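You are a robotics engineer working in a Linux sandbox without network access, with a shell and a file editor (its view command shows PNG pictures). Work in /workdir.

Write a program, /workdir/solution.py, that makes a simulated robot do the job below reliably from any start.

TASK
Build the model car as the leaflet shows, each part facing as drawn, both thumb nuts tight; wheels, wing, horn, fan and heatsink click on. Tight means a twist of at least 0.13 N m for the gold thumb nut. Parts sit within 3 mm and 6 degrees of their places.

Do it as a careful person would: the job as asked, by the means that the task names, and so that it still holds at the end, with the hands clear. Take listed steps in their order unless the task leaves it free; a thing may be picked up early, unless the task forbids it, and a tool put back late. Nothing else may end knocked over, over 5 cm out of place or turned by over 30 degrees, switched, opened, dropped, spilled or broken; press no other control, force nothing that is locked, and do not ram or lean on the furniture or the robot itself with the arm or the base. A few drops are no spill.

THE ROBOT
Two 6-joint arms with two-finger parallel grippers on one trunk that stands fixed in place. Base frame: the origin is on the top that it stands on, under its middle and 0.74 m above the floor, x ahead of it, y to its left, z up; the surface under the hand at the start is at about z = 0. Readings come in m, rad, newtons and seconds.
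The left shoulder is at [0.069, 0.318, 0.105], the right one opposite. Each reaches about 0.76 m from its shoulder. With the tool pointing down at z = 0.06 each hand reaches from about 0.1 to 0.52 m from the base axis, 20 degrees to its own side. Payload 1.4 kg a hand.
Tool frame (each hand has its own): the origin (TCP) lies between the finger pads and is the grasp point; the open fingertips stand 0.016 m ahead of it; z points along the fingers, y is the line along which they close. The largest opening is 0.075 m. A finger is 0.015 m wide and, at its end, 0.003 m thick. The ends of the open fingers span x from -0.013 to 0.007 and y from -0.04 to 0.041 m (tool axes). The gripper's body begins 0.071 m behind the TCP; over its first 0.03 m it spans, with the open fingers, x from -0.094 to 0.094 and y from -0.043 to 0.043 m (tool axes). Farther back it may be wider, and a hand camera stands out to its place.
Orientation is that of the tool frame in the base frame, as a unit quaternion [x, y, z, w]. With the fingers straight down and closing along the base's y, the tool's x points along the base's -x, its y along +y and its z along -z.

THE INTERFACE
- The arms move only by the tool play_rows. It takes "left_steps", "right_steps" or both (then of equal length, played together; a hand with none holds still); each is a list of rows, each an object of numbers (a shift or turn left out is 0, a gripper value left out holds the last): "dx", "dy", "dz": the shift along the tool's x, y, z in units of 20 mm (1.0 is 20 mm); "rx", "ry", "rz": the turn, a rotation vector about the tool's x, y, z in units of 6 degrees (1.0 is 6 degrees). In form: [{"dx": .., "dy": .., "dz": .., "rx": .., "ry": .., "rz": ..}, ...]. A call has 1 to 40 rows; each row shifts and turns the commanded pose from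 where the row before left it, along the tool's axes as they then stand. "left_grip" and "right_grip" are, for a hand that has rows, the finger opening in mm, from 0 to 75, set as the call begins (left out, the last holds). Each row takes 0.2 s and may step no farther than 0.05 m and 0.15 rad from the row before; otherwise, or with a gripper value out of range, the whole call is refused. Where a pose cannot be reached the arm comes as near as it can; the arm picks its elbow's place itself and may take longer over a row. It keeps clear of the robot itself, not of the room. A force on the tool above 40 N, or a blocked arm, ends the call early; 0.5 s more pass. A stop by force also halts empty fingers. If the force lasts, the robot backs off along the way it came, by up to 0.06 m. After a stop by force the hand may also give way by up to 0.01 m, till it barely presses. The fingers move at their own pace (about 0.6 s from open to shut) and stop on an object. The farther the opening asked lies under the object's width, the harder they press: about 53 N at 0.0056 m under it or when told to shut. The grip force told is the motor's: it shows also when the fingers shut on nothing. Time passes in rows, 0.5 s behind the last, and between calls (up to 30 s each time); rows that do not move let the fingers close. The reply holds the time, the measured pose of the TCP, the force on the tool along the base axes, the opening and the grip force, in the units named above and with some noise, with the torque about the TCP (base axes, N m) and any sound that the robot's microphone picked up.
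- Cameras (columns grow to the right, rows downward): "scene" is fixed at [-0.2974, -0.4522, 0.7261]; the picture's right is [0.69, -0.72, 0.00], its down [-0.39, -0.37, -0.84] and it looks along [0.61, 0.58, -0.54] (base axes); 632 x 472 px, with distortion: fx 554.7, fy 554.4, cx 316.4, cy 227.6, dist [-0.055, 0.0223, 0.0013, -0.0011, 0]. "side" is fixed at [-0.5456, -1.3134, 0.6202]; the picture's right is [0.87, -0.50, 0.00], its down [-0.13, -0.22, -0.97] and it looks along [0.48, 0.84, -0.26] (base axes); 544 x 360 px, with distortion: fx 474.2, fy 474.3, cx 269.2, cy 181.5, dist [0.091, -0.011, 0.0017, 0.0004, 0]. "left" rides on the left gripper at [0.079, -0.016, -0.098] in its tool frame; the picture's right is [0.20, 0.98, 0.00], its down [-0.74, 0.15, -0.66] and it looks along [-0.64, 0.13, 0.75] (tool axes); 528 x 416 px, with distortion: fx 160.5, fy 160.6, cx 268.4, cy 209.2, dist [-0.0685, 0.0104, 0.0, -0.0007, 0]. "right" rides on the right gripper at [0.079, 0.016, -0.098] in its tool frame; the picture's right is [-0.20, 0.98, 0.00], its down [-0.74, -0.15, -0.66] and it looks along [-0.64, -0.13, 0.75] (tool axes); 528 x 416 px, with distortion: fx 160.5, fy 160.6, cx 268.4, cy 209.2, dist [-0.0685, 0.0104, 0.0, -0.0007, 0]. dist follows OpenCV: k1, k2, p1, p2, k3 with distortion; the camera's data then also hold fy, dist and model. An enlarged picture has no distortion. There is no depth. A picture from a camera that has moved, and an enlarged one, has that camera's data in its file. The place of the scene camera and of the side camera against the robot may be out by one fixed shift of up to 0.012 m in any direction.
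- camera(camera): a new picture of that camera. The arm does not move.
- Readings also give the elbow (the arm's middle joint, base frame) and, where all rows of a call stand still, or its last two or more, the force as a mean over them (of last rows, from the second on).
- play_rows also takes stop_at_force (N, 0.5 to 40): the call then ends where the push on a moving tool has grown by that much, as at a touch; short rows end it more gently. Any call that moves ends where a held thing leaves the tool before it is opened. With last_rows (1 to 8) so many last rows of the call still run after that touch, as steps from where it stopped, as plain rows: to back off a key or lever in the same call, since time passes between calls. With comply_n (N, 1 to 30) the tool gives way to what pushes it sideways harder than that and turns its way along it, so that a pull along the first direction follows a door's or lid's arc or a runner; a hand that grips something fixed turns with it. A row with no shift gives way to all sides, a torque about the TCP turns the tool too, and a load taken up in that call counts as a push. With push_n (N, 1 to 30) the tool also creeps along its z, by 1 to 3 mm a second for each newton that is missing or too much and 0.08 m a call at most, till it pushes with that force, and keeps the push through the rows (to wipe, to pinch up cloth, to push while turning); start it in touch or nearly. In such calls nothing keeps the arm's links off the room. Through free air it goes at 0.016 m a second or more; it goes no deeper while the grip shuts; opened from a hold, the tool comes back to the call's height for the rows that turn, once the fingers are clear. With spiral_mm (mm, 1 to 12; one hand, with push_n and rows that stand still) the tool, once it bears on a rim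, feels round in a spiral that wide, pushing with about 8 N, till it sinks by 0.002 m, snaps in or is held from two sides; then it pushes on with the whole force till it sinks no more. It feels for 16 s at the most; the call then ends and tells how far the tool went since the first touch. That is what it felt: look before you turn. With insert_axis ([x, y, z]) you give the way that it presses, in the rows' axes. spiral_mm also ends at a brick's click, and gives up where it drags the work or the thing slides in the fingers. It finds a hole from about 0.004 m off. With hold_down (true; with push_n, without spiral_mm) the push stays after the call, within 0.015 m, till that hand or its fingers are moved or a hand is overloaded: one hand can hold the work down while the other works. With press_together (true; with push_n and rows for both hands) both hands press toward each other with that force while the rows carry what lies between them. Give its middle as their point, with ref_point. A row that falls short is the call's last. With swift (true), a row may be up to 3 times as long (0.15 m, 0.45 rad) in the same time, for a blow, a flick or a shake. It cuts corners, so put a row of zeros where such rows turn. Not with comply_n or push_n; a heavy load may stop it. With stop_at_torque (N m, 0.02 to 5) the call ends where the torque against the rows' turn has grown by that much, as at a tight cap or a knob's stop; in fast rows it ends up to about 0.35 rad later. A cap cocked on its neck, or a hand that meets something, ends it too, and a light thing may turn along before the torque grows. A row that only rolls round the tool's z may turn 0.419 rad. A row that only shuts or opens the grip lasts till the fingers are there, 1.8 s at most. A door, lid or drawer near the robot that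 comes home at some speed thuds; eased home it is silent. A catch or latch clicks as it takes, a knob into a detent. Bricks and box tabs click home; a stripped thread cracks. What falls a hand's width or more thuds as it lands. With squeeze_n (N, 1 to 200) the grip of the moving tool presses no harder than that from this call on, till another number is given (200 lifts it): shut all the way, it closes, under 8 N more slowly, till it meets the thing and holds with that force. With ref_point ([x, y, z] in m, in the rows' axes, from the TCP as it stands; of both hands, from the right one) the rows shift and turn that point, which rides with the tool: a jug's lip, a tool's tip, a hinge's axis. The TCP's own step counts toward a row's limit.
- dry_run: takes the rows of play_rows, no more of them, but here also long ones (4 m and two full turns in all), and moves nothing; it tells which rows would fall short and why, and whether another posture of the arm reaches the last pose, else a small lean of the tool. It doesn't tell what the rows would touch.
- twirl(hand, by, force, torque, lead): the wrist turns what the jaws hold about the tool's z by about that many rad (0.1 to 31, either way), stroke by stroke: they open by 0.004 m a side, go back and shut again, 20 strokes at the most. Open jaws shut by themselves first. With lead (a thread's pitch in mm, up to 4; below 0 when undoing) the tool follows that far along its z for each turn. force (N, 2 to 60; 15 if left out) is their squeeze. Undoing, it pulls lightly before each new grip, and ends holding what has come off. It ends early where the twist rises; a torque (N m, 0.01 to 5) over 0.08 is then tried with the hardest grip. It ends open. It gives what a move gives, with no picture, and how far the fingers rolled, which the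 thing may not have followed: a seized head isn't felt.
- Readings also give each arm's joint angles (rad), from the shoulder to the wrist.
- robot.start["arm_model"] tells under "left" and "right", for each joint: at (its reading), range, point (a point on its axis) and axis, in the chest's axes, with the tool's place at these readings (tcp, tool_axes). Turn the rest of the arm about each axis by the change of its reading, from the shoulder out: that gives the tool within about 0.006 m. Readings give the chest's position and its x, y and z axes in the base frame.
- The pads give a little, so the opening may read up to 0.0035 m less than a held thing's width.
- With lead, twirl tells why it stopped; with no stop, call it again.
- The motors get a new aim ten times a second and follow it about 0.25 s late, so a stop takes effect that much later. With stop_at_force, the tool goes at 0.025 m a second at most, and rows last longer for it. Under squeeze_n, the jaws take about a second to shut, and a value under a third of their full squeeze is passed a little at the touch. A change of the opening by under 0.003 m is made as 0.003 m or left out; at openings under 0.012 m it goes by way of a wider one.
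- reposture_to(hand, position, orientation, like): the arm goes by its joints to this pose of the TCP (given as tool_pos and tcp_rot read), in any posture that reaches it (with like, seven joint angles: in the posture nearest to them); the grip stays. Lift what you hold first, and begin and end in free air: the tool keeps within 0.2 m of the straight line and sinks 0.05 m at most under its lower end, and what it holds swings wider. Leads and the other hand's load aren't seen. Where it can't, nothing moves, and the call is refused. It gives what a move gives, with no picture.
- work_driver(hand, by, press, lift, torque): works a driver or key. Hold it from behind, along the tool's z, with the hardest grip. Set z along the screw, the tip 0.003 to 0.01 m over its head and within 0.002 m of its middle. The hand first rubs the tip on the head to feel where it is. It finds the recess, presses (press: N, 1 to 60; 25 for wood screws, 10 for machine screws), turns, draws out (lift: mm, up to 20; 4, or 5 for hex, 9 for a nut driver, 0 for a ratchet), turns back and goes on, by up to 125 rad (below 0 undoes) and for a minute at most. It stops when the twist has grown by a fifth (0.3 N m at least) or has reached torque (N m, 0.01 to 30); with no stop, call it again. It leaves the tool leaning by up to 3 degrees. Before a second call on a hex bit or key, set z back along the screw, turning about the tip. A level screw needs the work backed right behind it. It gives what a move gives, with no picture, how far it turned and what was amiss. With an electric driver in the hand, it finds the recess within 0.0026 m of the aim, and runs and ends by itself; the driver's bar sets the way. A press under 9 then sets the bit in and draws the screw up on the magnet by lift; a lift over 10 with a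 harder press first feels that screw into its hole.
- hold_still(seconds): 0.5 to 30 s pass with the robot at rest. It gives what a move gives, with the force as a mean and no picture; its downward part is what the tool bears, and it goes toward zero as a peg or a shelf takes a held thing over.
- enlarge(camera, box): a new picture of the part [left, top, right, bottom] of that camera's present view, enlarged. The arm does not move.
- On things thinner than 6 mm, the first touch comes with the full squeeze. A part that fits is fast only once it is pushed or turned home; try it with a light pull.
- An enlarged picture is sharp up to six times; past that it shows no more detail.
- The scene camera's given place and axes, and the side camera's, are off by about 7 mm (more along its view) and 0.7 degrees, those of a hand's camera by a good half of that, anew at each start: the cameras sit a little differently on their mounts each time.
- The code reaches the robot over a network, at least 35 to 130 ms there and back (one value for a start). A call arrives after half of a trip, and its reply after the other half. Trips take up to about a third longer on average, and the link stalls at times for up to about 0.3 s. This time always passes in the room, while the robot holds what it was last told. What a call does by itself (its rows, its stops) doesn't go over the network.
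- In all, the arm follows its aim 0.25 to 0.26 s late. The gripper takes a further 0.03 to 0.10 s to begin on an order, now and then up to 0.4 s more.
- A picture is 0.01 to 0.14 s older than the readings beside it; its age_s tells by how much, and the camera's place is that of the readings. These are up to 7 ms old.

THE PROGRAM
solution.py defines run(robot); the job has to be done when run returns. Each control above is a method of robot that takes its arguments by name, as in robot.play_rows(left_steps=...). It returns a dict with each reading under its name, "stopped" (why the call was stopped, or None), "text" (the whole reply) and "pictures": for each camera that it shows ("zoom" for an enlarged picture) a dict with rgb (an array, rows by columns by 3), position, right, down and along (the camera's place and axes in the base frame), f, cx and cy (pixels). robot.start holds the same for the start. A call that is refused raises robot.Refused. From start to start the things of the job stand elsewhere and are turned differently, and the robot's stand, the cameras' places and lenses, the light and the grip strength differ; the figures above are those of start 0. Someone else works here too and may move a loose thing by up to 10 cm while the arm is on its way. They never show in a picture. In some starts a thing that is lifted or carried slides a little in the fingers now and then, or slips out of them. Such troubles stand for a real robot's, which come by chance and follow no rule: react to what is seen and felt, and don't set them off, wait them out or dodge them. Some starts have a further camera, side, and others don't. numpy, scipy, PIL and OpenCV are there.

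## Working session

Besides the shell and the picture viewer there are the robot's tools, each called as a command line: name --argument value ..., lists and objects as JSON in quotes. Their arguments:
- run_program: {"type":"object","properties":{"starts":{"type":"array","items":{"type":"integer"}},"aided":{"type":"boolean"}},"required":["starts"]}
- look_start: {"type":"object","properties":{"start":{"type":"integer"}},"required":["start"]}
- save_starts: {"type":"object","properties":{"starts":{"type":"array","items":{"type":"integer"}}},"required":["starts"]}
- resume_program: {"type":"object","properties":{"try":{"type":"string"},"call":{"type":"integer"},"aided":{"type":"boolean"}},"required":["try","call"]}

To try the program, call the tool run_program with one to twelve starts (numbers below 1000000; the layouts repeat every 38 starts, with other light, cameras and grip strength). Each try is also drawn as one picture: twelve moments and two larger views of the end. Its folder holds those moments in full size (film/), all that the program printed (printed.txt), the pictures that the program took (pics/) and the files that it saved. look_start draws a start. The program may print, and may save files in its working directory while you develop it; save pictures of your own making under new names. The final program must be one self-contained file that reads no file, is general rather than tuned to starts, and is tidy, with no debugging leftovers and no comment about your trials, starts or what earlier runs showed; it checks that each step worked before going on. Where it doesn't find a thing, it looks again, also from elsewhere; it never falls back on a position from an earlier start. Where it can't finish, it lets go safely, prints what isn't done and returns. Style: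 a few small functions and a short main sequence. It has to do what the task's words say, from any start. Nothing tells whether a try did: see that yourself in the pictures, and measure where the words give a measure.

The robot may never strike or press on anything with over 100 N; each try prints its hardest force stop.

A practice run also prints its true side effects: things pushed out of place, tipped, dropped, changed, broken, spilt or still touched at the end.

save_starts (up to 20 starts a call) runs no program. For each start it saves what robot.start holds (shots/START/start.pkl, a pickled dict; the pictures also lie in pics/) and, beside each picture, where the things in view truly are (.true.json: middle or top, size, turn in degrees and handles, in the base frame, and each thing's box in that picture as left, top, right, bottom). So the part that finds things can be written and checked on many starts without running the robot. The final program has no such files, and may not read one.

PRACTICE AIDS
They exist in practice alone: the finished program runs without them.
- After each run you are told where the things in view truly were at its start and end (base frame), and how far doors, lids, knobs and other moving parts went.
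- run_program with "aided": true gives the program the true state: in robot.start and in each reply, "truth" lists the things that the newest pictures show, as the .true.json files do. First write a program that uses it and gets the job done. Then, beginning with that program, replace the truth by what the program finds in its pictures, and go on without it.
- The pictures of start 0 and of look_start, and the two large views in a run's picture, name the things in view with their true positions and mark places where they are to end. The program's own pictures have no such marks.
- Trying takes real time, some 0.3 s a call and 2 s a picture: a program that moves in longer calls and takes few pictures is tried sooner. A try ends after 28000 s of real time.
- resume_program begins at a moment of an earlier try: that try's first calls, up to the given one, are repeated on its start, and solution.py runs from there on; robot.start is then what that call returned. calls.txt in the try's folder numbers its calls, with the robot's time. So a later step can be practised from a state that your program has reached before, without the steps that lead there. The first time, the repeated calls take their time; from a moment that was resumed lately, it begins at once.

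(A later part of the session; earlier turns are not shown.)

```bash
cd /workdir; wc -l dev/src/*; cat /tmp/t21_*.txt | tail -5; cat dev/src/10_geometry* dev/src/20_kinematics*
```

```text
   208 dev/src/10_geometry.py
    32 dev/src/20_kinematics.py
   152 dev/src/30_models.py
   174 dev/src/40_vision.py
    23 dev/src/45_dev.py
   309 dev/src/50_arm.py
   205 dev/src/60_cell.py
   129 dev/src/70_survey.py
   206 dev/src/80_plan.py
   550 dev/src/90_handle.py
  1988 total
import itertools
import re

import cv2
import numpy as np
from scipy.optimize import least_squares
from scipy.spatial import ConvexHull
from scipy.spatial.transform import Rotation

cv2.setNumThreads(1)
inv, norm, rad = np.linalg.inv, np.linalg.norm, np.radians


class Trouble(Exception):
    """A step did not work out."""


class Impasse(Trouble):
    """A step did not work out, and is not likely to at another try."""


# ---------------------------------------------------------------- geometry

def shift(x=0.0, y=0.0, z=0.0):
    pose = np.tile(np.eye(4), np.broadcast(x, y, z).shape + (1, 1))
    pose[..., 0, 3], pose[..., 1, 3], pose[..., 2, 3] = x, y, z
    return pose


def turn(axis, angle):
    i, j = (("xyz".index(axis) + k) % 3 for k in (1, 2))
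    pose = np.tile(np.eye(4), np.shape(angle) + (1, 1))
    pose[..., i, i] = pose[..., j, j] = np.cos(angle)
    pose[..., j, i], pose[..., i, j] = np.sin(angle), -np.sin(angle)
    return pose


def motion(step):
    """The pose of a shift and a rotation vector."""
    step = np.asarray(step, float)
    pose = shift(step[..., 0], step[..., 1], step[..., 2])
    pose[..., :3, :3] = Rotation.from_rotvec(step[..., 3:]).as_matrix()
    return pose


def step_of(pose):
    turns = Rotation.from_matrix(pose[..., :3, :3].reshape(-1, 3, 3)).as_rotvec()
    return np.concatenate([pose[..., :3, 3], turns.reshape(pose.shape[:-2] + (3,))], -1)


def gap(a, b):
    """Distance (mm) and angle (degrees) between two poses."""
    cosine = ((a[..., :3, :3] * b[..., :3, :3]).sum((-1, -2)) - 1) / 2
    return norm(a[..., :3, 3] - b[..., :3, 3], axis=-1), np.degrees(np.arccos(np.clip(cosine, -1, 1)))


def carry(pose, points):
    return np.asarray(points) @ pose[..., :3, :3].swapaxes(-1, -2) + pose[..., None, :3, 3]


def unit(v):
    return v / (norm(v, axis=-1, keepdims=True) + 1e-9)


def spread(*sigmas):
    """Covariance of a pose from three shifts (mm) and three turns (degrees)."""
    return np.diag(np.r_[sigmas[:3], rad(sigmas[3:])] ** 2)


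def adjoint(pose):
    """Takes a small motion from a frame's own axes to those in which its pose is given."""
    rot, out = pose[:3, :3], np.zeros((6, 6))
    out[:3, :3] = out[3:, 3:] = rot
    out[:3, 3:] = np.cross(pose[:3, 3], rot.T).T
    return out


# ---------------------------------------------------------------- shapes

class Solid:
    """A convex body between two polygons; a round one shows no edges along its side."""

    def __init__(self, foot, top, paint, round_=False, fillet=0.0):
        self.corners, self.paint, self.round, self.fillet = np.r_[foot, top], paint, round_, fillet
        n, i = len(foot), np.arange(len(foot))
        j, middle = (i + 1) % n, self.corners.mean(0)
        caps = [np.cross(ring[1] - ring[0], ring[2] - ring[1]) for ring in (foot, top)]
        normals = unit(np.r_[np.cross(foot[j] - foot, top - foot), caps])
        anchors = np.r_[foot, foot[:1], top[:1]]
        self.normals = normals * np.sign(((anchors - middle) * normals).sum(1))[:, None]
        self.levels = (self.normals * anchors).sum(1)
        self.ends = self.corners[np.c_[np.r_[i, i + n, i], np.r_[j, j + n, i + n]]]
        self.sides = np.c_[np.r_[i, i, i], np.r_[0 * i + n, 0 * i + n + 1, (i - 1) % n]]
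        self.smooth = np.repeat([False, False, round_], n)

    def at(self, pose):
        return Solid(*np.split(carry(pose, self.corners), 2), self.paint, self.round, self.fillet)


def prism(outline, z0, z1, paint, top=None, round_=False):
    rings = [np.c_[ring, np.full(len(ring), z)] for ring, z in ((outline, z0), (outline if top is None else top, z1))]
    return [Solid(*rings, paint, round_)]


def along_x(outline, x0, x1, paint):
    return [Solid(*(np.c_[np.full(len(outline), x), outline] for x in (x0, x1)), paint)]


def oblong(x, y, length, width):
    return np.array([(-1, -1), (1, -1), (1, 1), (-1, 1)]) * (length / 2, width / 2) + (x, y)


def box(x, y, length, width, z0, z1, paint):
    return prism(oblong(x, y, length, width), z0, z1, paint)


def rod(x, y, radius, z0, z1, paint, top_radius=None):
    angles = np.linspace(0, 2 * np.pi, 32 if radius > 9.5 else 16, endpoint=False)
    ring = np.c_[np.cos(angles), np.sin(angles)] * 2 / (1 + np.cos(angles[1] / 2))
    return prism(ring * radius + (x, y), z0, z1, paint, ring * (top_radius or radius) + (x, y), True)


def hole(x, y, radius, z, paint="any"):
    return rod(x, y, radius, z - 0.1, z + 0.1, paint)


def rim(x, y, length, width, profile, paint):
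    """Four walls round a seat of that size; the profile gives (distance from the seat, height)."""
    rings = np.array([np.c_[oblong(x, y, length + 2 * out, width + 2 * out), np.full(4, z)] for out, z in profile])
    return [Solid(rings[:, k - 1], rings[:, k], paint) for k in range(4)]


def filleted(radius, solids):
    return [Solid(*np.split(solid.corners, 2), solid.paint, solid.round, radius) for solid in solids]


def moved(pose, solids):
    return [solid.at(pose) for solid in solids]


def across(y, z, solids):
    """Lays upright solids along x."""
    return moved(shift(0, y, z) @ turn("y", np.pi / 2), solids)


def mirrored(solids):
    return solids + moved(np.diag([-1, 1, 1, 1]), solids)


class Body:
    """Solids that move as one."""

    def __init__(self, solids):
        self.solids, self.corners = solids, np.concatenate([solid.corners for solid in solids])
        self.lows, self.highs = (np.array([end(solid.corners, 0) for solid in solids]) for end in (np.min, np.max))
        self.low, self.high = self.lows.min(0), self.highs.max(0)
        self.middle, self.radius = (self.low + self.high) / 2, norm(self.high - self.low) / 2

    def skin(self, spacing):
        """Points along all edges, about that far apart."""
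        ends = np.concatenate([solid.ends for solid in self.solids])
        points = np.concatenate([np.linspace(a, b, 2 + int(norm(b - a) / spacing)) for a, b in ends])
        points = points[np.argsort(-norm(points - self.middle, axis=1), kind="stable")]
        return points[np.unique(np.round(points / spacing), axis=0, return_index=True)[1]]


def cast(scene, eye, rays):
    """First hit of each ray in a scene of (body, pose): how far along it, the paint and the normal."""
    reach, paints = np.full(len(rays), np.inf), np.full(len(rays), "any", "U8")
    normals, lengths = np.zeros((len(rays), 3)), norm(rays, axis=1)
    for body, pose in scene:
        start, ways = (eye - pose[:3, 3]) @ pose[:3, :3], rays @ pose[:3, :3]
        middles, sizes = (body.lows + body.highs) / 2 - start, ((body.highs - body.lows) ** 2).sum(1) / 4
        passing = np.maximum(middles @ ways.T / lengths, 0) ** 2 >= ((middles ** 2).sum(1) - sizes)[:, None]
        for k in np.flatnonzero(passing.any(1)):
            solid, near = body.solids[k], np.flatnonzero(passing[k])
            slope = ways[near] @ solid.normals.T
            cuts = (solid.levels - solid.normals @ start) / np.where(slope == 0, 1e-12, slope)
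            entries = np.where(slope < 0, cuts, -np.inf)
            entry = entries.max(1)
            hit = (entry > 0) & (entry < np.minimum(np.where(slope < 0, np.inf, cuts).min(1), reach[near]))
            reach[near[hit]], paints[near[hit]] = entry[hit], solid.paint
            normals[near[hit]] = solid.normals[entries[hit].argmax(1)] @ pose[:3, :3].T
    return reach, paints, normals


def clearance(scene, centres, radii, enough=20.0):
    """How far each ball stays from everything in a scene, up to what is enough."""
    points, radii = centres.reshape(-1, 3), np.broadcast_to(radii, centres.shape[:-1]).ravel()
    room = np.full(len(points), enough)
    for body, pose in scene:
        local = (points - pose[:3, 3]) @ pose[:3, :3]
        near = np.flatnonzero(outside(local, body.low, body.high) < room + radii)
        local = local[near]
        for solid, low, high in zip(body.solids, body.lows, body.highs) if len(near) else ():
            bound = outside(local, low, high) - radii[near]
            close = np.flatnonzero(bound < room[near])
            if len(close):
                beyond = (local[close] @ solid.normals.T - solid.levels).max(1) - radii[near[close]]
                room[near[close]] = np.minimum(room[near[close]], np.where(beyond < -radii[near[close]], beyond, np.maximum(beyond, bound[close])))
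    return room.reshape(centres.shape[:-1])


def outside(points, low, high):
    excess = points - np.clip(points, low, high)
    return np.sqrt(np.einsum("ij,ij->i", excess, excess))


# ---------------------------------------------------------------- the arm's links

SHOULDER, UPPER, FORE, CRANK, WRIST = 20.0, 264.0, 252.24, 0.2402, 74.0
TOOL = shift(44.0, 0, 166.3)
LOWEST = np.array([-2.0, -1.536, 0.4, -1.536, -1.536, -2.059])
HIGHEST = np.array([2.0, 2.059, 3.054, 1.536, 1.536, 2.059])


def links(q):
    """Frames of the upper arm, the forearm, the wrist and the tool, from the arm's foot."""
    q = np.moveaxis(np.asarray(q), -1, 0)
    upper = turn("z", q[0]) @ shift(SHOULDER) @ turn("y", q[1])
    fore = upper @ shift(z=UPPER) @ turn("y", q[2] - CRANK)
    wrist = fore @ shift(z=FORE) @ turn("y", q[3] + CRANK) @ shift(z=WRIST)
    return upper, fore, wrist, wrist @ turn("x", q[4]) @ turn("z", q[5]) @ TOOL


def solve(tool):
    """Joint angles for tool poses given from the arm's foot; NaN where they are too far away."""
    centre = (tool @ inv(TOOL))[..., :3, 3]
    swing = np.arctan2(centre[..., 1], centre[..., 0])
    rot = turn("z", -swing) @ tool
    pitch = np.arctan2(rot[..., 0, 2], rot[..., 2, 2]) % (2 * np.pi)
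    out = norm(centre[..., :2], axis=-1) - SHOULDER - WRIST * np.sin(pitch)
    up = centre[..., 2] - WRIST * np.cos(pitch)
    cosine = (out ** 2 + up ** 2 - UPPER ** 2 - FORE ** 2) / (2 * UPPER * FORE)
    bend = np.arccos(np.where(np.abs(cosine) < 1, cosine, np.nan))
    lean = np.arctan2(out, up) - np.arctan2(FORE * np.sin(bend), UPPER + FORE * np.cos(bend))
    return np.stack([swing, lean, bend + CRANK, pitch - lean - bend - CRANK, -np.arcsin(np.clip(rot[..., 1, 2], -1, 1)),
                     np.arctan2(rot[..., 1, 0], rot[..., 1, 1])], -1)
```

```bash
cd /workdir; cat dev/src/30_models* dev/src/40_vision* dev/src/45_dev*
```

```text
# ---------------------------------------------------------------- the kit and the bench
# The world frame lies on the bench under the middle of the chassis: x away from the robot, y to the car's front.

PAINTS = dict(any=(np.nan,) * 3, skip=(np.nan,) * 3, table=(170, 170, 170), deck=(62, 62, 66), black=(45, 45, 48),
              rim=(135, 137, 145), blue=(25, 90, 165), steel=(np.nan,) * 3, rotor=(np.nan,) * 3, wood=(160, 120, 70), white=(185, 182, 172),
              red=(165, 35, 42), yellow=(205, 165, 40), green=(50, 130, 70), orange=(205, 100, 48), gold=(165, 125, 45),
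              purple=(110, 45, 150), lime=(160, 185, 45), foam=(70, 70, 76))
DECK, FRONT, REAR, AXLE, STAND_END = 33.0, 112.0, -155.0, 54.0, -87.0
HERE, UP = np.eye(4), np.array([0, 0, 1.0])


def chassis():
    half = [(40, -198), (57.5, -92), (57.5, 91.5), (42, 182)]
    solids = prism(np.r_[half, np.array(half[::-1]) * (-1, 1)], DECK - 2.5, DECK, "deck")
    for bay in (-28, -7, 48, 96), (31, -42, 36, 42), (31, 14, 28, 38), (31, 68, 22, 42), (2, -126, 42, 32):
        solids += rim(*bay, np.add([(0, 0), (0, 5.6), (2.3, 8), (2.3, 0)], (0, DECK)), "rim")
    for y in 52, -66:
        solids += rod(-28, y, 4.8, DECK, DECK + 23.8, "blue") + rod(-28, y, 2.5, DECK + 23.8, DECK + 38.6, "steel")
    solids += rod(46, -82, 5.7, DECK, DECK + 16.1, "black") + hole(46, -82, 2.75, DECK + 16.1)
    solids += mirrored(rod(30, 160, 6.9, DECK, DECK + 14, "black") + hole(30, 160, 3.75, DECK + 14))
    solids += mirrored(rod(25, -188, 5.3, DECK, DECK + 62, "black") + rod(25, -188, 2.9, DECK + 62, DECK + 70.2, "black"))
    for y in FRONT, REAR:
        solids += mirrored(box(50, y, 6, 15, DECK, DECK + 28, "blue") + across(
            y, AXLE, rod(0, 0, 5.85, 53, 64, "blue") + rod(0, 0, 7.25, 64, 69.7, "steel") + rod(0, 0, 3, 69.7, 85, "steel")))
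    solids += across(REAR, AXLE, rod(0, 0, 21.5, -39, -33, "white") + rod(0, 0, 3.4, -47, 47, "steel"))
    solids += mirrored(prism(np.array([(9, 95.9), (47, 99.9), (47, 102.1), (9, 98.1)]), DECK + 8.4, DECK + 10.6, "skip"))
    solids += box(0, FRONT, 94, 11.5, DECK + 10, DECK + 13.4, "black") + box(0, -0.5, 131.3, 174.5, 0, DECK - 3.5, "wood")
    return solids + mirrored(box(62, 70, 8, 30, DECK - 3.5, DECK + 3, "skip") + box(62, -70, 8, 30, DECK - 3.5, DECK + 3, "skip"))


def racks():
    solids = box(90, -326, 150, 135, 0, 4, "wood") + box(-145, 0, 28, 120, 0, 2, "wood")
    solids += [solid for x in (50, 130) for y in (-271, -311, -340, -380) for solid in box(x, y, 28, 5, 4, 12, "white")]
    return solids + box(-145, 35, 27, 8, 2, 10, "white") + box(-145, -35, 27, 8, 2, 10, "white")


def surroundings():
    """Room that the hands keep out of: the leaflet, the walls, the corner with the mug, and the neighbouring job."""
    leaflet = along_x([(-210, 0), (205, 0), (205, 1), (-210, 1)], 156, 353, "any")[0].corners
    ridge = leaflet + (0, 0, 267) + np.where(leaflet[:, :1] < 200, (131, 0, 0), 0)
    return ([Solid(leaflet[[0, 1, 5, 4]], ridge[[0, 1, 5, 4]], "any")] + box(403, 0, 100, 2400, 0, 900, "any")
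            + box(0, 560, 1400, 100, 0, 900, "any") + rod(265, 420, 42, 0, 102, "any") + box(265, 365, 40, 45, 10, 92, "any")
            + rod(292, -422, 36, 0, 205, "any") + box(-20, -600, 200, 160, 0, 12, "any")
            + box(-10, -850, 230, 380, 0, 90, "any") + box(240, -850, 240, 440, 0, 330, "any"))


TABLE, CHASSIS = Body(box(-50, -300, 820, 1640, -30, -0.01, "table")), Body(chassis())
RACKS, ROOM = Body(racks()), Body(surroundings())
ROD_RACK = Body(box(85, 310, 60, 150, 0, 5, "wood") + [solid for y in (260, 310, 360) for solid in rod(85, y, 8, 5, 22, "wood")])


class Part:
    """A part of the kit. Its own frame lies in its underside; it goes home along that frame's -z.

    seat: its pose on the car. folds: in how many turns about z it looks the same. grips: (point, closing axis, width).
    entry: how far from its seat it first meets the car. fastening: "click", "thread" or none.
    tints: the colours that give it away. slot: its pose in a rack, if it has one."""

    def __init__(self, name, solids, seat, folds, grips, entry, fastening, tints, slot=None, drop=0, lean=180, caught=None):
        self.name, self.body, self.seat, self.entry, self.fastening = name, Body(solids), seat, entry, fastening
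        self.caught, self.thin = caught or entry - min(4, entry / 3), self.body.high[0] < 7
        self.tints, self.slot, self.drop, self.folds = tints.split(), slot, drop, turn("z", np.arange(folds) * 2 * np.pi / folds)
        self.pose, self.lost_at, self.skin = slot, None, self.body.skin(9)
        self.placed = self.fast = self.fitted = False
        self.body.name = name  #DEV
        self.grips, self.lean = grips, lean
        self.find_grasps([0], 12)

    def find_grasps(self, skews, pace):
        """Lists the poses of the hand on the part. Fingers that close on it askew can only take it to another place on the bench."""
        rows = []
        for (point, axis, width), flip, pitch, depth, skew in itertools.product(self.grips, (0, np.pi), rad(np.arange(0, 360, pace)), (6, 10, 13), rad(skews)):
            frame = turn("z", np.pi / 2) if axis == "x" else HERE if axis == "y" else turn("x", np.arctan2(axis[2], axis[1]))
            frame = turn("z", skew) @ frame @ turn("y", pitch) @ turn("z", flip)
            if (flip == 0 or len(self.folds) % 2 or any(point[:2])) and not (skew and frame[2, 2] > -0.4):
                awkward = (np.arccos(-frame[2, 2]) / 0.8) ** 2 + (depth - 6) ** 2 / 30 + norm(point[:2]) / 15 + 12 * np.sqrt(abs(skew))
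                rows.append((shift(*point) @ frame @ shift(3 - 0.4 * depth, 0, -depth), width, awkward, skew))
        grasps, widths, awkward, skews = (np.array(column, float) for column in zip(*rows))
        fits = np.zeros(len(rows), bool)
        for wider in range(14):
            untried = ~fits & (widths < 68) & ((skews != 0) | (wider == 0))
            fits[untried] = clearance([(self.body, HERE)], carry(grasps[untried], hand_at(widths[untried] + 3)), HAND_BALLS[:, 3]).min(1) > 0
            widths[~fits] += 3
        self.grasps, self.widths, self.awkward, self.skews = grasps[fits], widths[fits], awkward[fits], skews[fits]
        self.final = (-self.grasps[:, 2, 2] > np.cos(rad(self.lean + 1))) & (self.skews == 0)

    @property
    def middle(self):
        return carry(self.pose, [self.body.middle])[0]

    def lose(self, place):
        self.pose, self.lost_at, self.placed = None, place, False


def heatsink():
    def arch(y):
        return np.sqrt(19.6 ** 2 - y ** 2) - 11.4

    fins = [solid for y in np.arange(-3.5, 4) * 3.98 for solid in box(0, y, 30, 1.4, arch(y) - 1, 17, "blue")]
    ys = np.linspace(-14.6, 14.6, 5)
    return fins + [solid for a, b in zip(ys, ys[1:]) for solid in along_x(
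        [(a, arch(a) - 1.5), (b, arch(b) - 1.5), (b, arch(b)), (a, arch(a))], -15, 15, "blue")]


def kit():
    """The parts in the leaflet's order."""
    servo = filleted(1, box(0, 0, 20, 40, 0, 28, "black")) + box(0, 0, 20.3, 40.3, 8.5, 20, "red") + rod(0, 10, 3, 28, 34, "gold")
    controller = filleted(1.2, box(0, 0, 34, 40, 0, 20, "green")) + rim(0, 0, 29, 29, [(0, 20), (0, 22), (2.4, 24), (2.4, 20)], "green")
    motor = box(0, 0, 40, 30, 0, 14, "black") + across(0, 26, rod(0, 0, 18, -25, 25, "steel") + rod(0, 0, 16, 25, 27.5, "black")
                                                       + rod(0, 0, 1.5, -34, -25, "steel") + rod(0, 0, 8, -41, -34, "gold"))
    battery = filleted(2, box(0, 0, 46, 94, 0, 24, "orange")) + box(0, 0, 37, 86.5, 24, 24.1, "black")
    corner = np.array([(14, 12), (12, 14), (-12, 14), (-14, 12)])
    fan = prism(np.r_[corner, -corner], 0, 12, "black") + hole(0, 0, 12.35, 12, "rotor")
    horn = rod(0, 0, 8, 0, 11, "purple") + hole(0, 0, 3.4, 11)
    horn += prism(np.array([(-24, -2.4), (-6, -4.4), (-6, 4.4), (-24, 2.4)]), 7.8, 11, "purple")
    side = np.array([(62, -18.5), (62, 6), (41, 17.3), (21, 23.3)])
    bumper = prism(np.r_[side, [(0, 25.2)], side[::-1] * (-1, 1)], 0, 15, "foam") + mirrored(hole(30, 0, 7.5, 15))
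    end = 8.5 * np.c_[np.cos(np.linspace(0, np.pi, 7)), np.sin(np.linspace(0, np.pi, 7))] + (0, 60.5)
    strap = prism(np.r_[end, -end], 0, 4, "red") + hole(0, 59, 2.9, 4) + hole(0, -59, 2.9, 4)
    nut = rod(0, 0, 6.5, 0, 4.7, "gold") + rod(0, 0, 11, 4.7, 14, "gold") + hole(0, 0, 3, 14)
    wing = box(0, 1.7, 140.6, 37.6, 0, 2.5, "lime") + along_x([(-17, 0), (-18.2, 2.8), (-26.2, 14.4), (-27.8, 13.2)], -70.3, 70.3, "lime")
    wing += mirrored(along_x([(-26.8, 0), (20.4, 0), (20.4, 8), (-1.3, 21.5), (-28.5, 21.5)], 70.3, 72.5, "lime") + hole(25, 0, 3.25, 2.5))
    aerial = rod(0, 0, 2.2, 0, 105.5, "orange") + rod(0, 0, 3, 105.5, 112, "black")
    post = rod(0, 0, 3.42, 0, 70, "blue") + rod(0, 0, 6.45, 47.4, 50.2, "blue")
    wheel = rod(0, 0, 28.6, 0, 2, "black", 29) + rod(0, 0, 29, 2, 23, "black") + rod(0, 0, 29, 23, 25, "black", 28.6)
    wheel += hole(0, 0, 22.15, 0, "white") + hole(0, 0, 22.15, 25, "white")
    parts = [
        Part("servo", servo, shift(31, 68, DECK), 1, [((0, 0, 19), "x", 20), ((0, 0, 19), "y", 40)], 8, "", "dark red"),
        Part("receiver", filleted(1.5, box(0, 0, 26, 36, 0, 17, "yellow")), shift(31, 14, DECK), 2,
             [((0, 0, 12.5), "x", 26), ((0, 0, 12.5), "y", 36)], 8, "", "yellow", drop=2),
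        Part("speed controller", controller, shift(31, -42, DECK), 2, [((0, 0, 15), "x", 34), ((0, 0, 15), "y", 40)], 8, "", "green"),
        Part("motor", motor, shift(2, -126, DECK), 1, [((0, 0, 26), "y", 36), ((0, 0, 32), "x", 52.5)], 8, "", "grey yellow dark"),
        Part("battery", battery, shift(-28, -7, DECK), 2, [((0, y, 15), "x", 46) for y in (0, 14, 30)], 8, "", "orange"),
        Part("fan", fan, shift(31, -42, DECK + 20), 4, [((0, 0, 10), "x", 28)], 4, "click", "dark orange"),
        Part("horn", horn, shift(31, 78, DECK + 28), 1, [((0, 0, 7), "y", 16)], 6, "click", "purple"),
        Part("heatsink", heatsink(), shift(2, -126, DECK + 37.3), 2, [((0, 0, 11), "x", 30), ((0, 0, 10), "y", 29.2)], 7, "click", "blue"),
        Part("bumper", bumper, shift(0, 160, DECK), 1, [((0, 3.3, 8), "y", 43.7)], 14, "", "grey"),
        Part("strap", strap, shift(-28, -7, DECK + 24), 2, [((0, y, 3), "x", 17) for y in (0, 56)], 15, "", "red", shift(-145, 0, 10), 4)]
    parts += [Part("thumb nut", nut, shift(-28, y, DECK + 27.4), 24, [((0, 0, 9.5), "y", 22)], 11, "thread", "yellow", lean=0) for y in (52, -66)]
    parts += [Part("wing", wing, shift(0, -188, DECK + 62), 1, [((0, -22.8, 9), (0, 4, 3), 2.2), ((71.4, -10, 13), "x", 2.2), ((-71.4, -10, 13), "x", 2.2)],
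                   8, "poke", "lime"),
              Part("aerial", aerial, shift(46, -82, DECK), 24, [((0, 0, z), "y", 4.4) for z in (50, 70, 90)], 16, "", "orange",
                   shift(85, 260, 5))]
    parts += [Part("body post", post, shift(x, 160, DECK), 24, [((0, 0, z), "y", 6.9) for z in (35, 62)], 14, "", "blue",
                   shift(85, y, 5)) for x, y in ((30, 310), (-30, 360))]
    for out, x in (-1, 50), (1, 130):
        facing = turn("y", out * np.pi / 2)
        parts += [Part("wheel", wheel, shift(out * 65.3, y, AXLE) @ facing, 24, [((24, 0, 12.5), (0, 0, 1), 25)], 15, "pinch", "dark",
                       shift(x - out * 12.5, slot, 34) @ facing, 5, caught=7.5) for y, slot in ((FRONT, -291), (REAR, -360))]
    return parts


# ---------------------------------------------------------------- pictures

GAMMA = 1.6


def logarithm(tones):
    return np.log(tones ** (1 / GAMMA) + 15)


class Picture:
    """One picture with its lens and the camera's pose in the world."""

    def __init__(self, data, pose):
        self.pose, self.lens = pose, np.array(data.get("dist", np.zeros(5)), float)
        self.focal = np.array([data["f"], data.get("fy", data["f"])])
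        self.centre = np.array([data["cx"], data["cy"]]) - 0.5
        self.rgb, self.size, self.blurred = data["rgb"], np.array(data["rgb"].shape[1::-1]), (None, None)

    def pixels(self, points):
        local = (points - self.pose[:3, 3]) @ self.pose[:3, :3]
        flat = local[..., :2] / np.maximum(local[..., 2:], 1)
        if self.lens.any():
            (k1, k2, p1, p2, _), r2 = self.lens, (flat ** 2).sum(-1, keepdims=True)
            flat = flat * (1 + k1 * r2 + k2 * r2 ** 2 + 2 * (flat @ [p2, p1])[..., None]) + r2 * [p2, p1]
        return np.clip(flat * self.focal + self.centre, -1e4, 1e4)

    def rays(self, pixels):
        matrix = np.r_[np.c_[np.diag(self.focal), self.centre], [[0, 0, 1]]]
        flat = cv2.undistortPointsIter(np.reshape(pixels, (-1, 1, 2)).astype(float), matrix, self.lens, None, None,
                                       (cv2.TERM_CRITERIA_COUNT, 20, 0))[:, 0]
        return np.c_[flat, np.ones(len(flat))] @ self.pose[:3, :3].T

    def on_level(self, pixels, height):
        rays = self.rays(pixels)
        return self.pose[:3, 3] + rays * (height - self.pose[2, 3]) / np.minimum(rays[:, 2:], -1e-3)

    def inside(self, pixels, border=2):
        return ((pixels > border) & (pixels < self.size - 1 - border)).all(-1)

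    def tones(self, blur=0.6):
        if self.blurred[0] != blur:
            self.blurred = blur, cv2.GaussianBlur(self.rgb.astype(np.float32) ** GAMMA, (0, 0), blur)
        return self.blurred[1]


def sample(image, pixels):
    pixels = pixels.astype(np.float32)
    return cv2.remap(image, pixels[..., 0], pixels[..., 1], cv2.INTER_LINEAR, borderMode=cv2.BORDER_REPLICATE)


def edge_points(body, eye, spacing):
    """Points and tangents, in the body's frame, along the edges that face the eye; and how far a fillet sets each back."""
    ends, insets = [], []
    for solid in body.solids:
        facing = (solid.normals @ eye > solid.levels)[solid.sides]
        brink = facing[:, 0] != facing[:, 1]
        shown = np.where(solid.smooth, brink, facing.any(1))
        ends.append(solid.ends[shown])
        insets.append(np.zeros((shown.sum(), 3)))
        if solid.fillet:
            corner = solid.normals[solid.sides[shown]].sum(1)
            aside = np.cross(*(ends[-1] - eye).swapaxes(0, 1))
            out = np.where(brink[shown, None], aside * (aside * corner).sum(1, keepdims=True), corner)
            insets[-1] = solid.fillet * (unit(out) - 2 * corner / (corner ** 2).sum(1, keepdims=True))
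    ends, insets = np.concatenate(ends), np.concatenate(insets)
    spans = ends[:, 1] - ends[:, 0]
    marks = np.r_[0, np.cumsum(norm(spans, axis=1) / norm(ends.mean(1) - eye, axis=1))]
    places = np.arange(spacing / 2, marks[-1], spacing)
    k = np.searchsorted(marks, places) - 1
    return ends[k, 0] + spans[k] * ((places - marks[k]) / np.diff(marks)[k])[:, None], unit(spans[k]), insets[k]


class Outline:
    """The edges that a thing at some pose should show in a picture, and the change of colour across each."""

    def __init__(self, picture, body, pose, others=(), spacing=4.0):
        eye = picture.pose[:3, 3]
        local, tangents, insets = edge_points(body, carry(inv(pose), [eye])[0], spacing / picture.focal[0])
        keep = picture.inside(picture.pixels(carry(pose, local)), 4)
        local, tangents, insets = local[keep], tangents[keep] @ pose[:3, :3].T, insets[keep]
        rays = carry(pose, local) - eye
        aside = unit(np.cross(rays, tangents)) * norm(rays, axis=1)[:, None] / picture.focal[0]
        scene = [(body, pose), *others]
        reach, paints, normals = (np.split(part, 3) for part in cast(scene, eye, np.r_[rays, rays + aside, rays - aside]))
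        change = contrast(paints[1], paints[2])
        alike = ((normals[1] * normals[2]).sum(1) > 0.8) & (paints[1] == paints[2])
        keep = (reach[0] > 1 - 0.4 / norm(rays, axis=1)) & ~alike
        keep &= (np.minimum(reach[1], reach[2]) > 1 - 12 / norm(rays, axis=1)) & (paints[1] != "skip") & (paints[2] != "skip")
        self.picture, self.local, self.change = picture, (local + insets)[keep], change[keep]
        points, plain = carry(pose, self.local), ~self.change.any(1)
        self.pixels, self.counts = picture.pixels(points), np.where(plain, min(1, 0.6 * (~plain).sum() / (plain.sum() + 1) + 0.1), 1)
        along = unit(picture.pixels(points + 0.1 * tangents[keep]) - self.pixels)[:, ::-1] * (1, -1)
        self.normals = along * np.sign(((picture.pixels(points + aside[keep]) - self.pixels) * along).sum(1))[:, None]

    def offsets(self, pose):
        """How far each edge lies from its first place, across itself, with the thing at that pose."""
        return ((self.picture.pixels(carry(pose, self.local)) - self.pixels) * self.normals).sum(-1)

    def peaks(self, pitch, half=9):
        """Where across each edge, in steps of so many pixels, the picture has one like it, and how clearly."""
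        places = np.arange(-half - 1, half + 2) * pitch
        lines = self.pixels[:, None] + self.normals[:, None] * places[:, None]
        tones, side = self.picture.tones(0.6 * pitch), self.normals[:, None, ::-1] * (pitch, -pitch)
        tones = sum(sample(tones, lines + k * side) for k in (-1, 0, 1)) / 3
        slope = logarithm(tones[:, 2:]) - logarithm(tones[:, :-2])
        strength, steep = self.strength(slope) * self.picture.inside(lines[:, 1:-1], 1), norm(tones[:, 2:] - tones[:, :-2], axis=2)
        before, here, after = steep[:, :-2], steep[:, 1:-1], steep[:, 2:]
        top = (here > before) & (here >= after)
        nudge = np.where(top, (after - before) / (2 * (2 * here - before - after) + 1e-9), 0)
        return places[2:-2] + nudge * pitch, top * clearness(strength[:, 1:-1])

    def strength(self, slope):
        expected = np.maximum(np.einsum("nsc,nc->ns", slope, self.change), 0)
        return np.where(self.change.any(1)[:, None], expected, 0.6 * norm(slope, axis=2))


def clearness(strength):
    return strength ** 2 / (strength ** 2 + 0.15 ** 2)


def contrast(paints, other_paints):
    """The direction in which the colour changes between paints; zero where it can't be told."""
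    names, index = np.unique(np.r_[paints, other_paints], return_inverse=True)
    first, second = np.split(np.log(np.array([PAINTS[name] for name in names], float).reshape(-1, 3) + 15)[index], 2)
    light = (first - second).mean(1, keepdims=True)
    change = np.nan_to_num(first - second - np.clip(light, -0.5, 0.5))
    return unit(change) * (norm(change, axis=1, keepdims=True) > 0.2)


def fit(picture, body, pose, prior, others=(), pitches=(2, 1), spacing=4.0):
    """Moves a thing till its edges match the picture. Gives its pose, what the picture tells about each
    small motion in its own frame, and the share of edges that were found."""
    guess, trust, told, share = pose, inv(prior), np.zeros((6, 6)), 0.0
    probes = np.diag([0.1] * 3 + [0.001] * 3)
    for pitch in pitches:
        outline = Outline(picture, body, pose, others, spacing * max(1, pitch / 2))
        if len(outline.local) < 12:
            return guess, np.zeros((6, 6)), 0.0
        places, weights = outline.peaks(pitch)
        slopes = (outline.offsets(pose @ motion(probes)) / probes.diagonal()[:, None]).T
        noise = max(1, outline.counts.sum() / 25) * (0.5 * pitch) ** 2
        for width in pitch * np.array([4, 3, 3, 2, 2, 1.5, 1.5, 1, 1, 0.8, 0.8]):
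            misses = places - outline.offsets(pose)[:, None]
            votes = weights * np.exp(-0.5 * (misses / width) ** 2)
            votes *= outline.counts[:, None] / (votes.sum(1, keepdims=True) + 0.15)
            told = slopes.T @ (slopes * votes.sum(1, keepdims=True)) / noise
            pull = slopes.T @ (votes * misses).sum(1) / noise - trust @ step_of(inv(guess) @ pose)
            pose = pose @ motion(np.linalg.solve(told + trust, pull))
        share = np.average((weights * (np.abs(misses) < 1.2 * pitch)).max(1), weights=outline.counts)
    return pose, told, share


def search(picture, body, poses, radius, others=()):
    """Slides a thing level, by up to that radius, from each of these poses to where its edges match best."""
    eye, middle = picture.pose[:3, 3], body.middle
    scale = picture.focal[0] / ((carry(poses[0], [middle])[0] - eye) @ picture.pose[:3, 2])
    pitch = max(1.0, scale * max(radius / 12, np.median(body.high - body.low) / 25))
    tones = cv2.resize(logarithm(picture.tones(0.7 * pitch)), None, fx=1 / pitch, fy=1 / pitch, interpolation=cv2.INTER_AREA)
    slopes = np.pad(np.gradient(2 * tones, axis=(1, 0)), ((0, 0), (16, 16), (16, 16), (0, 0)))
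    half = min(14, int(radius * scale / pitch) + 1)
    steps = np.array(list(itertools.product(range(-half, half + 1), repeat=2)))
    found = []
    for pose in poses:
        outline = Outline(picture, body, pose, others, 2.5 * pitch)
        if len(outline.local) >= 12:
            u, v = ((outline.pixels[:, None] + 0.5) // pitch + steps + 16).astype(int).transpose(2, 0, 1)
            slope = slopes[0, v, u] * outline.normals[:, :1, None] + slopes[1, v, u] * outline.normals[:, 1:, None]
            scores = np.average(clearness(outline.strength(slope)), 0, outline.counts)
            point = carry(pose, [middle])
            there = picture.on_level(picture.pixels(point) + pitch * steps[scores.argmax()], point[0, 2])
            found.append((scores.max(), shift(*(there - point)[0]) @ pose))
    return sorted(found, key=lambda entry: -entry[0])


import time, os, pickle  #DEV
np.set_printoptions(precision=2, suppress=True, linewidth=220)  #DEV
DEG, DEVS = np.array([1, 1, 1, 57.296, 57.296, 57.296]), dict(n=0, t=0, calls=0, file=None, save=True)  #DEV
def log(*a):  #DEV
    if DEVS["file"] is None: DEVS["file"] = open("log.txt", "w") if "runs" in os.getcwd() else __import__("sys").stdout  #DEV
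    __import__("builtins").print(f"[{DEVS['calls']} t{DEVS['t']:.0f} c{time.process_time():.0f}]", *[round(float(x), 2) if isinstance(x, (float, np.floating)) else x for x in a], file=DEVS["file"], flush=True)  #DEV
def show(tag, picture, body=None, pose=None, others=(), more=()):  #DEV
    if not DEVS["save"]: return  #DEV
    im = (255 * (picture.rgb[..., ::-1] / 255.) ** .75).astype(np.uint8).copy()  #DEV
    for (b, p, ot), col in zip(([(body, pose, others)] if body else []) + list(more), [(0, 255, 0), (255, 0, 255), (0, 255, 255)] * 9):  #DEV
        o = Outline(picture, b, p, ot, 4)  #DEV
        for u in o.pixels: im[int(round(u[1])), int(round(u[0]))] = col  #DEV
    DEVS["n"] += 1; name = f"v{DEVS['n']:03d}_{tag}".replace(" ", "_"); cv2.putText(im, name, (3, 12), 0, .42, (0, 255, 255), 1); cv2.imwrite(name + ".jpg", im, [1, 92])  #DEV
    pickle.dump(dict(png=cv2.imencode(".png", picture.rgb)[1], pose=picture.pose, lens=picture.lens, focal=picture.focal, centre=picture.centre, at=pose, extra=[(k if k else b, q) for b, q in others for k in [{id(TABLE): 'TABLE', id(CHASSIS): 'CHASSIS', id(RACKS): 'RACKS', id(ROD_RACK): 'ROD_RACK', id(ROOM): 'ROOM'}.get(id(b), getattr(b, 'name', None))]]), open(name + ".pkl", "wb"))  #DEV
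def note_reply(arm, options, before=None, chunk=None):  #DEV
    if DEVS['save'] and before is not None: pickle.dump(dict(call=DEVS['calls'], arm=arm.name, before=before, cmd=solve(chunk), q=arm.q, options=options, load=arm.load and arm.load.name, force=arm.reply[arm.name + '_contact_force'], stopped=arm.reply['stopped']), open('trace.pkl', 'ab'))  #DEV
    r = arm.reply; DEVS["t"] = r["time_s"]  #DEV
    odd = [l for l in r["text"].split("\n") if l and not l.startswith(("left_", "right_", "time_s", "chest", "left joints", "right joints"))]  #DEV
    if odd or r["stopped"]: log("  NOTE", arm.name, r["stopped"], odd, "F", r[arm.name + "_contact_force"])  #DEV
def note_settle(arm, goal):  #DEV
    if DEVS.get("settle"): log("    settle", (arm.tool - goal)[:3, 3], gap(arm.tool, goal)[1])  #DEV
def checkpoint(cell, tag):  #DEV
    if DEVS["save"]: pickle.dump(cell, open(f"ck{DEVS['calls']:04d}_{tag}.pkl".replace(" ", "_"), "wb"))  #DEV
```

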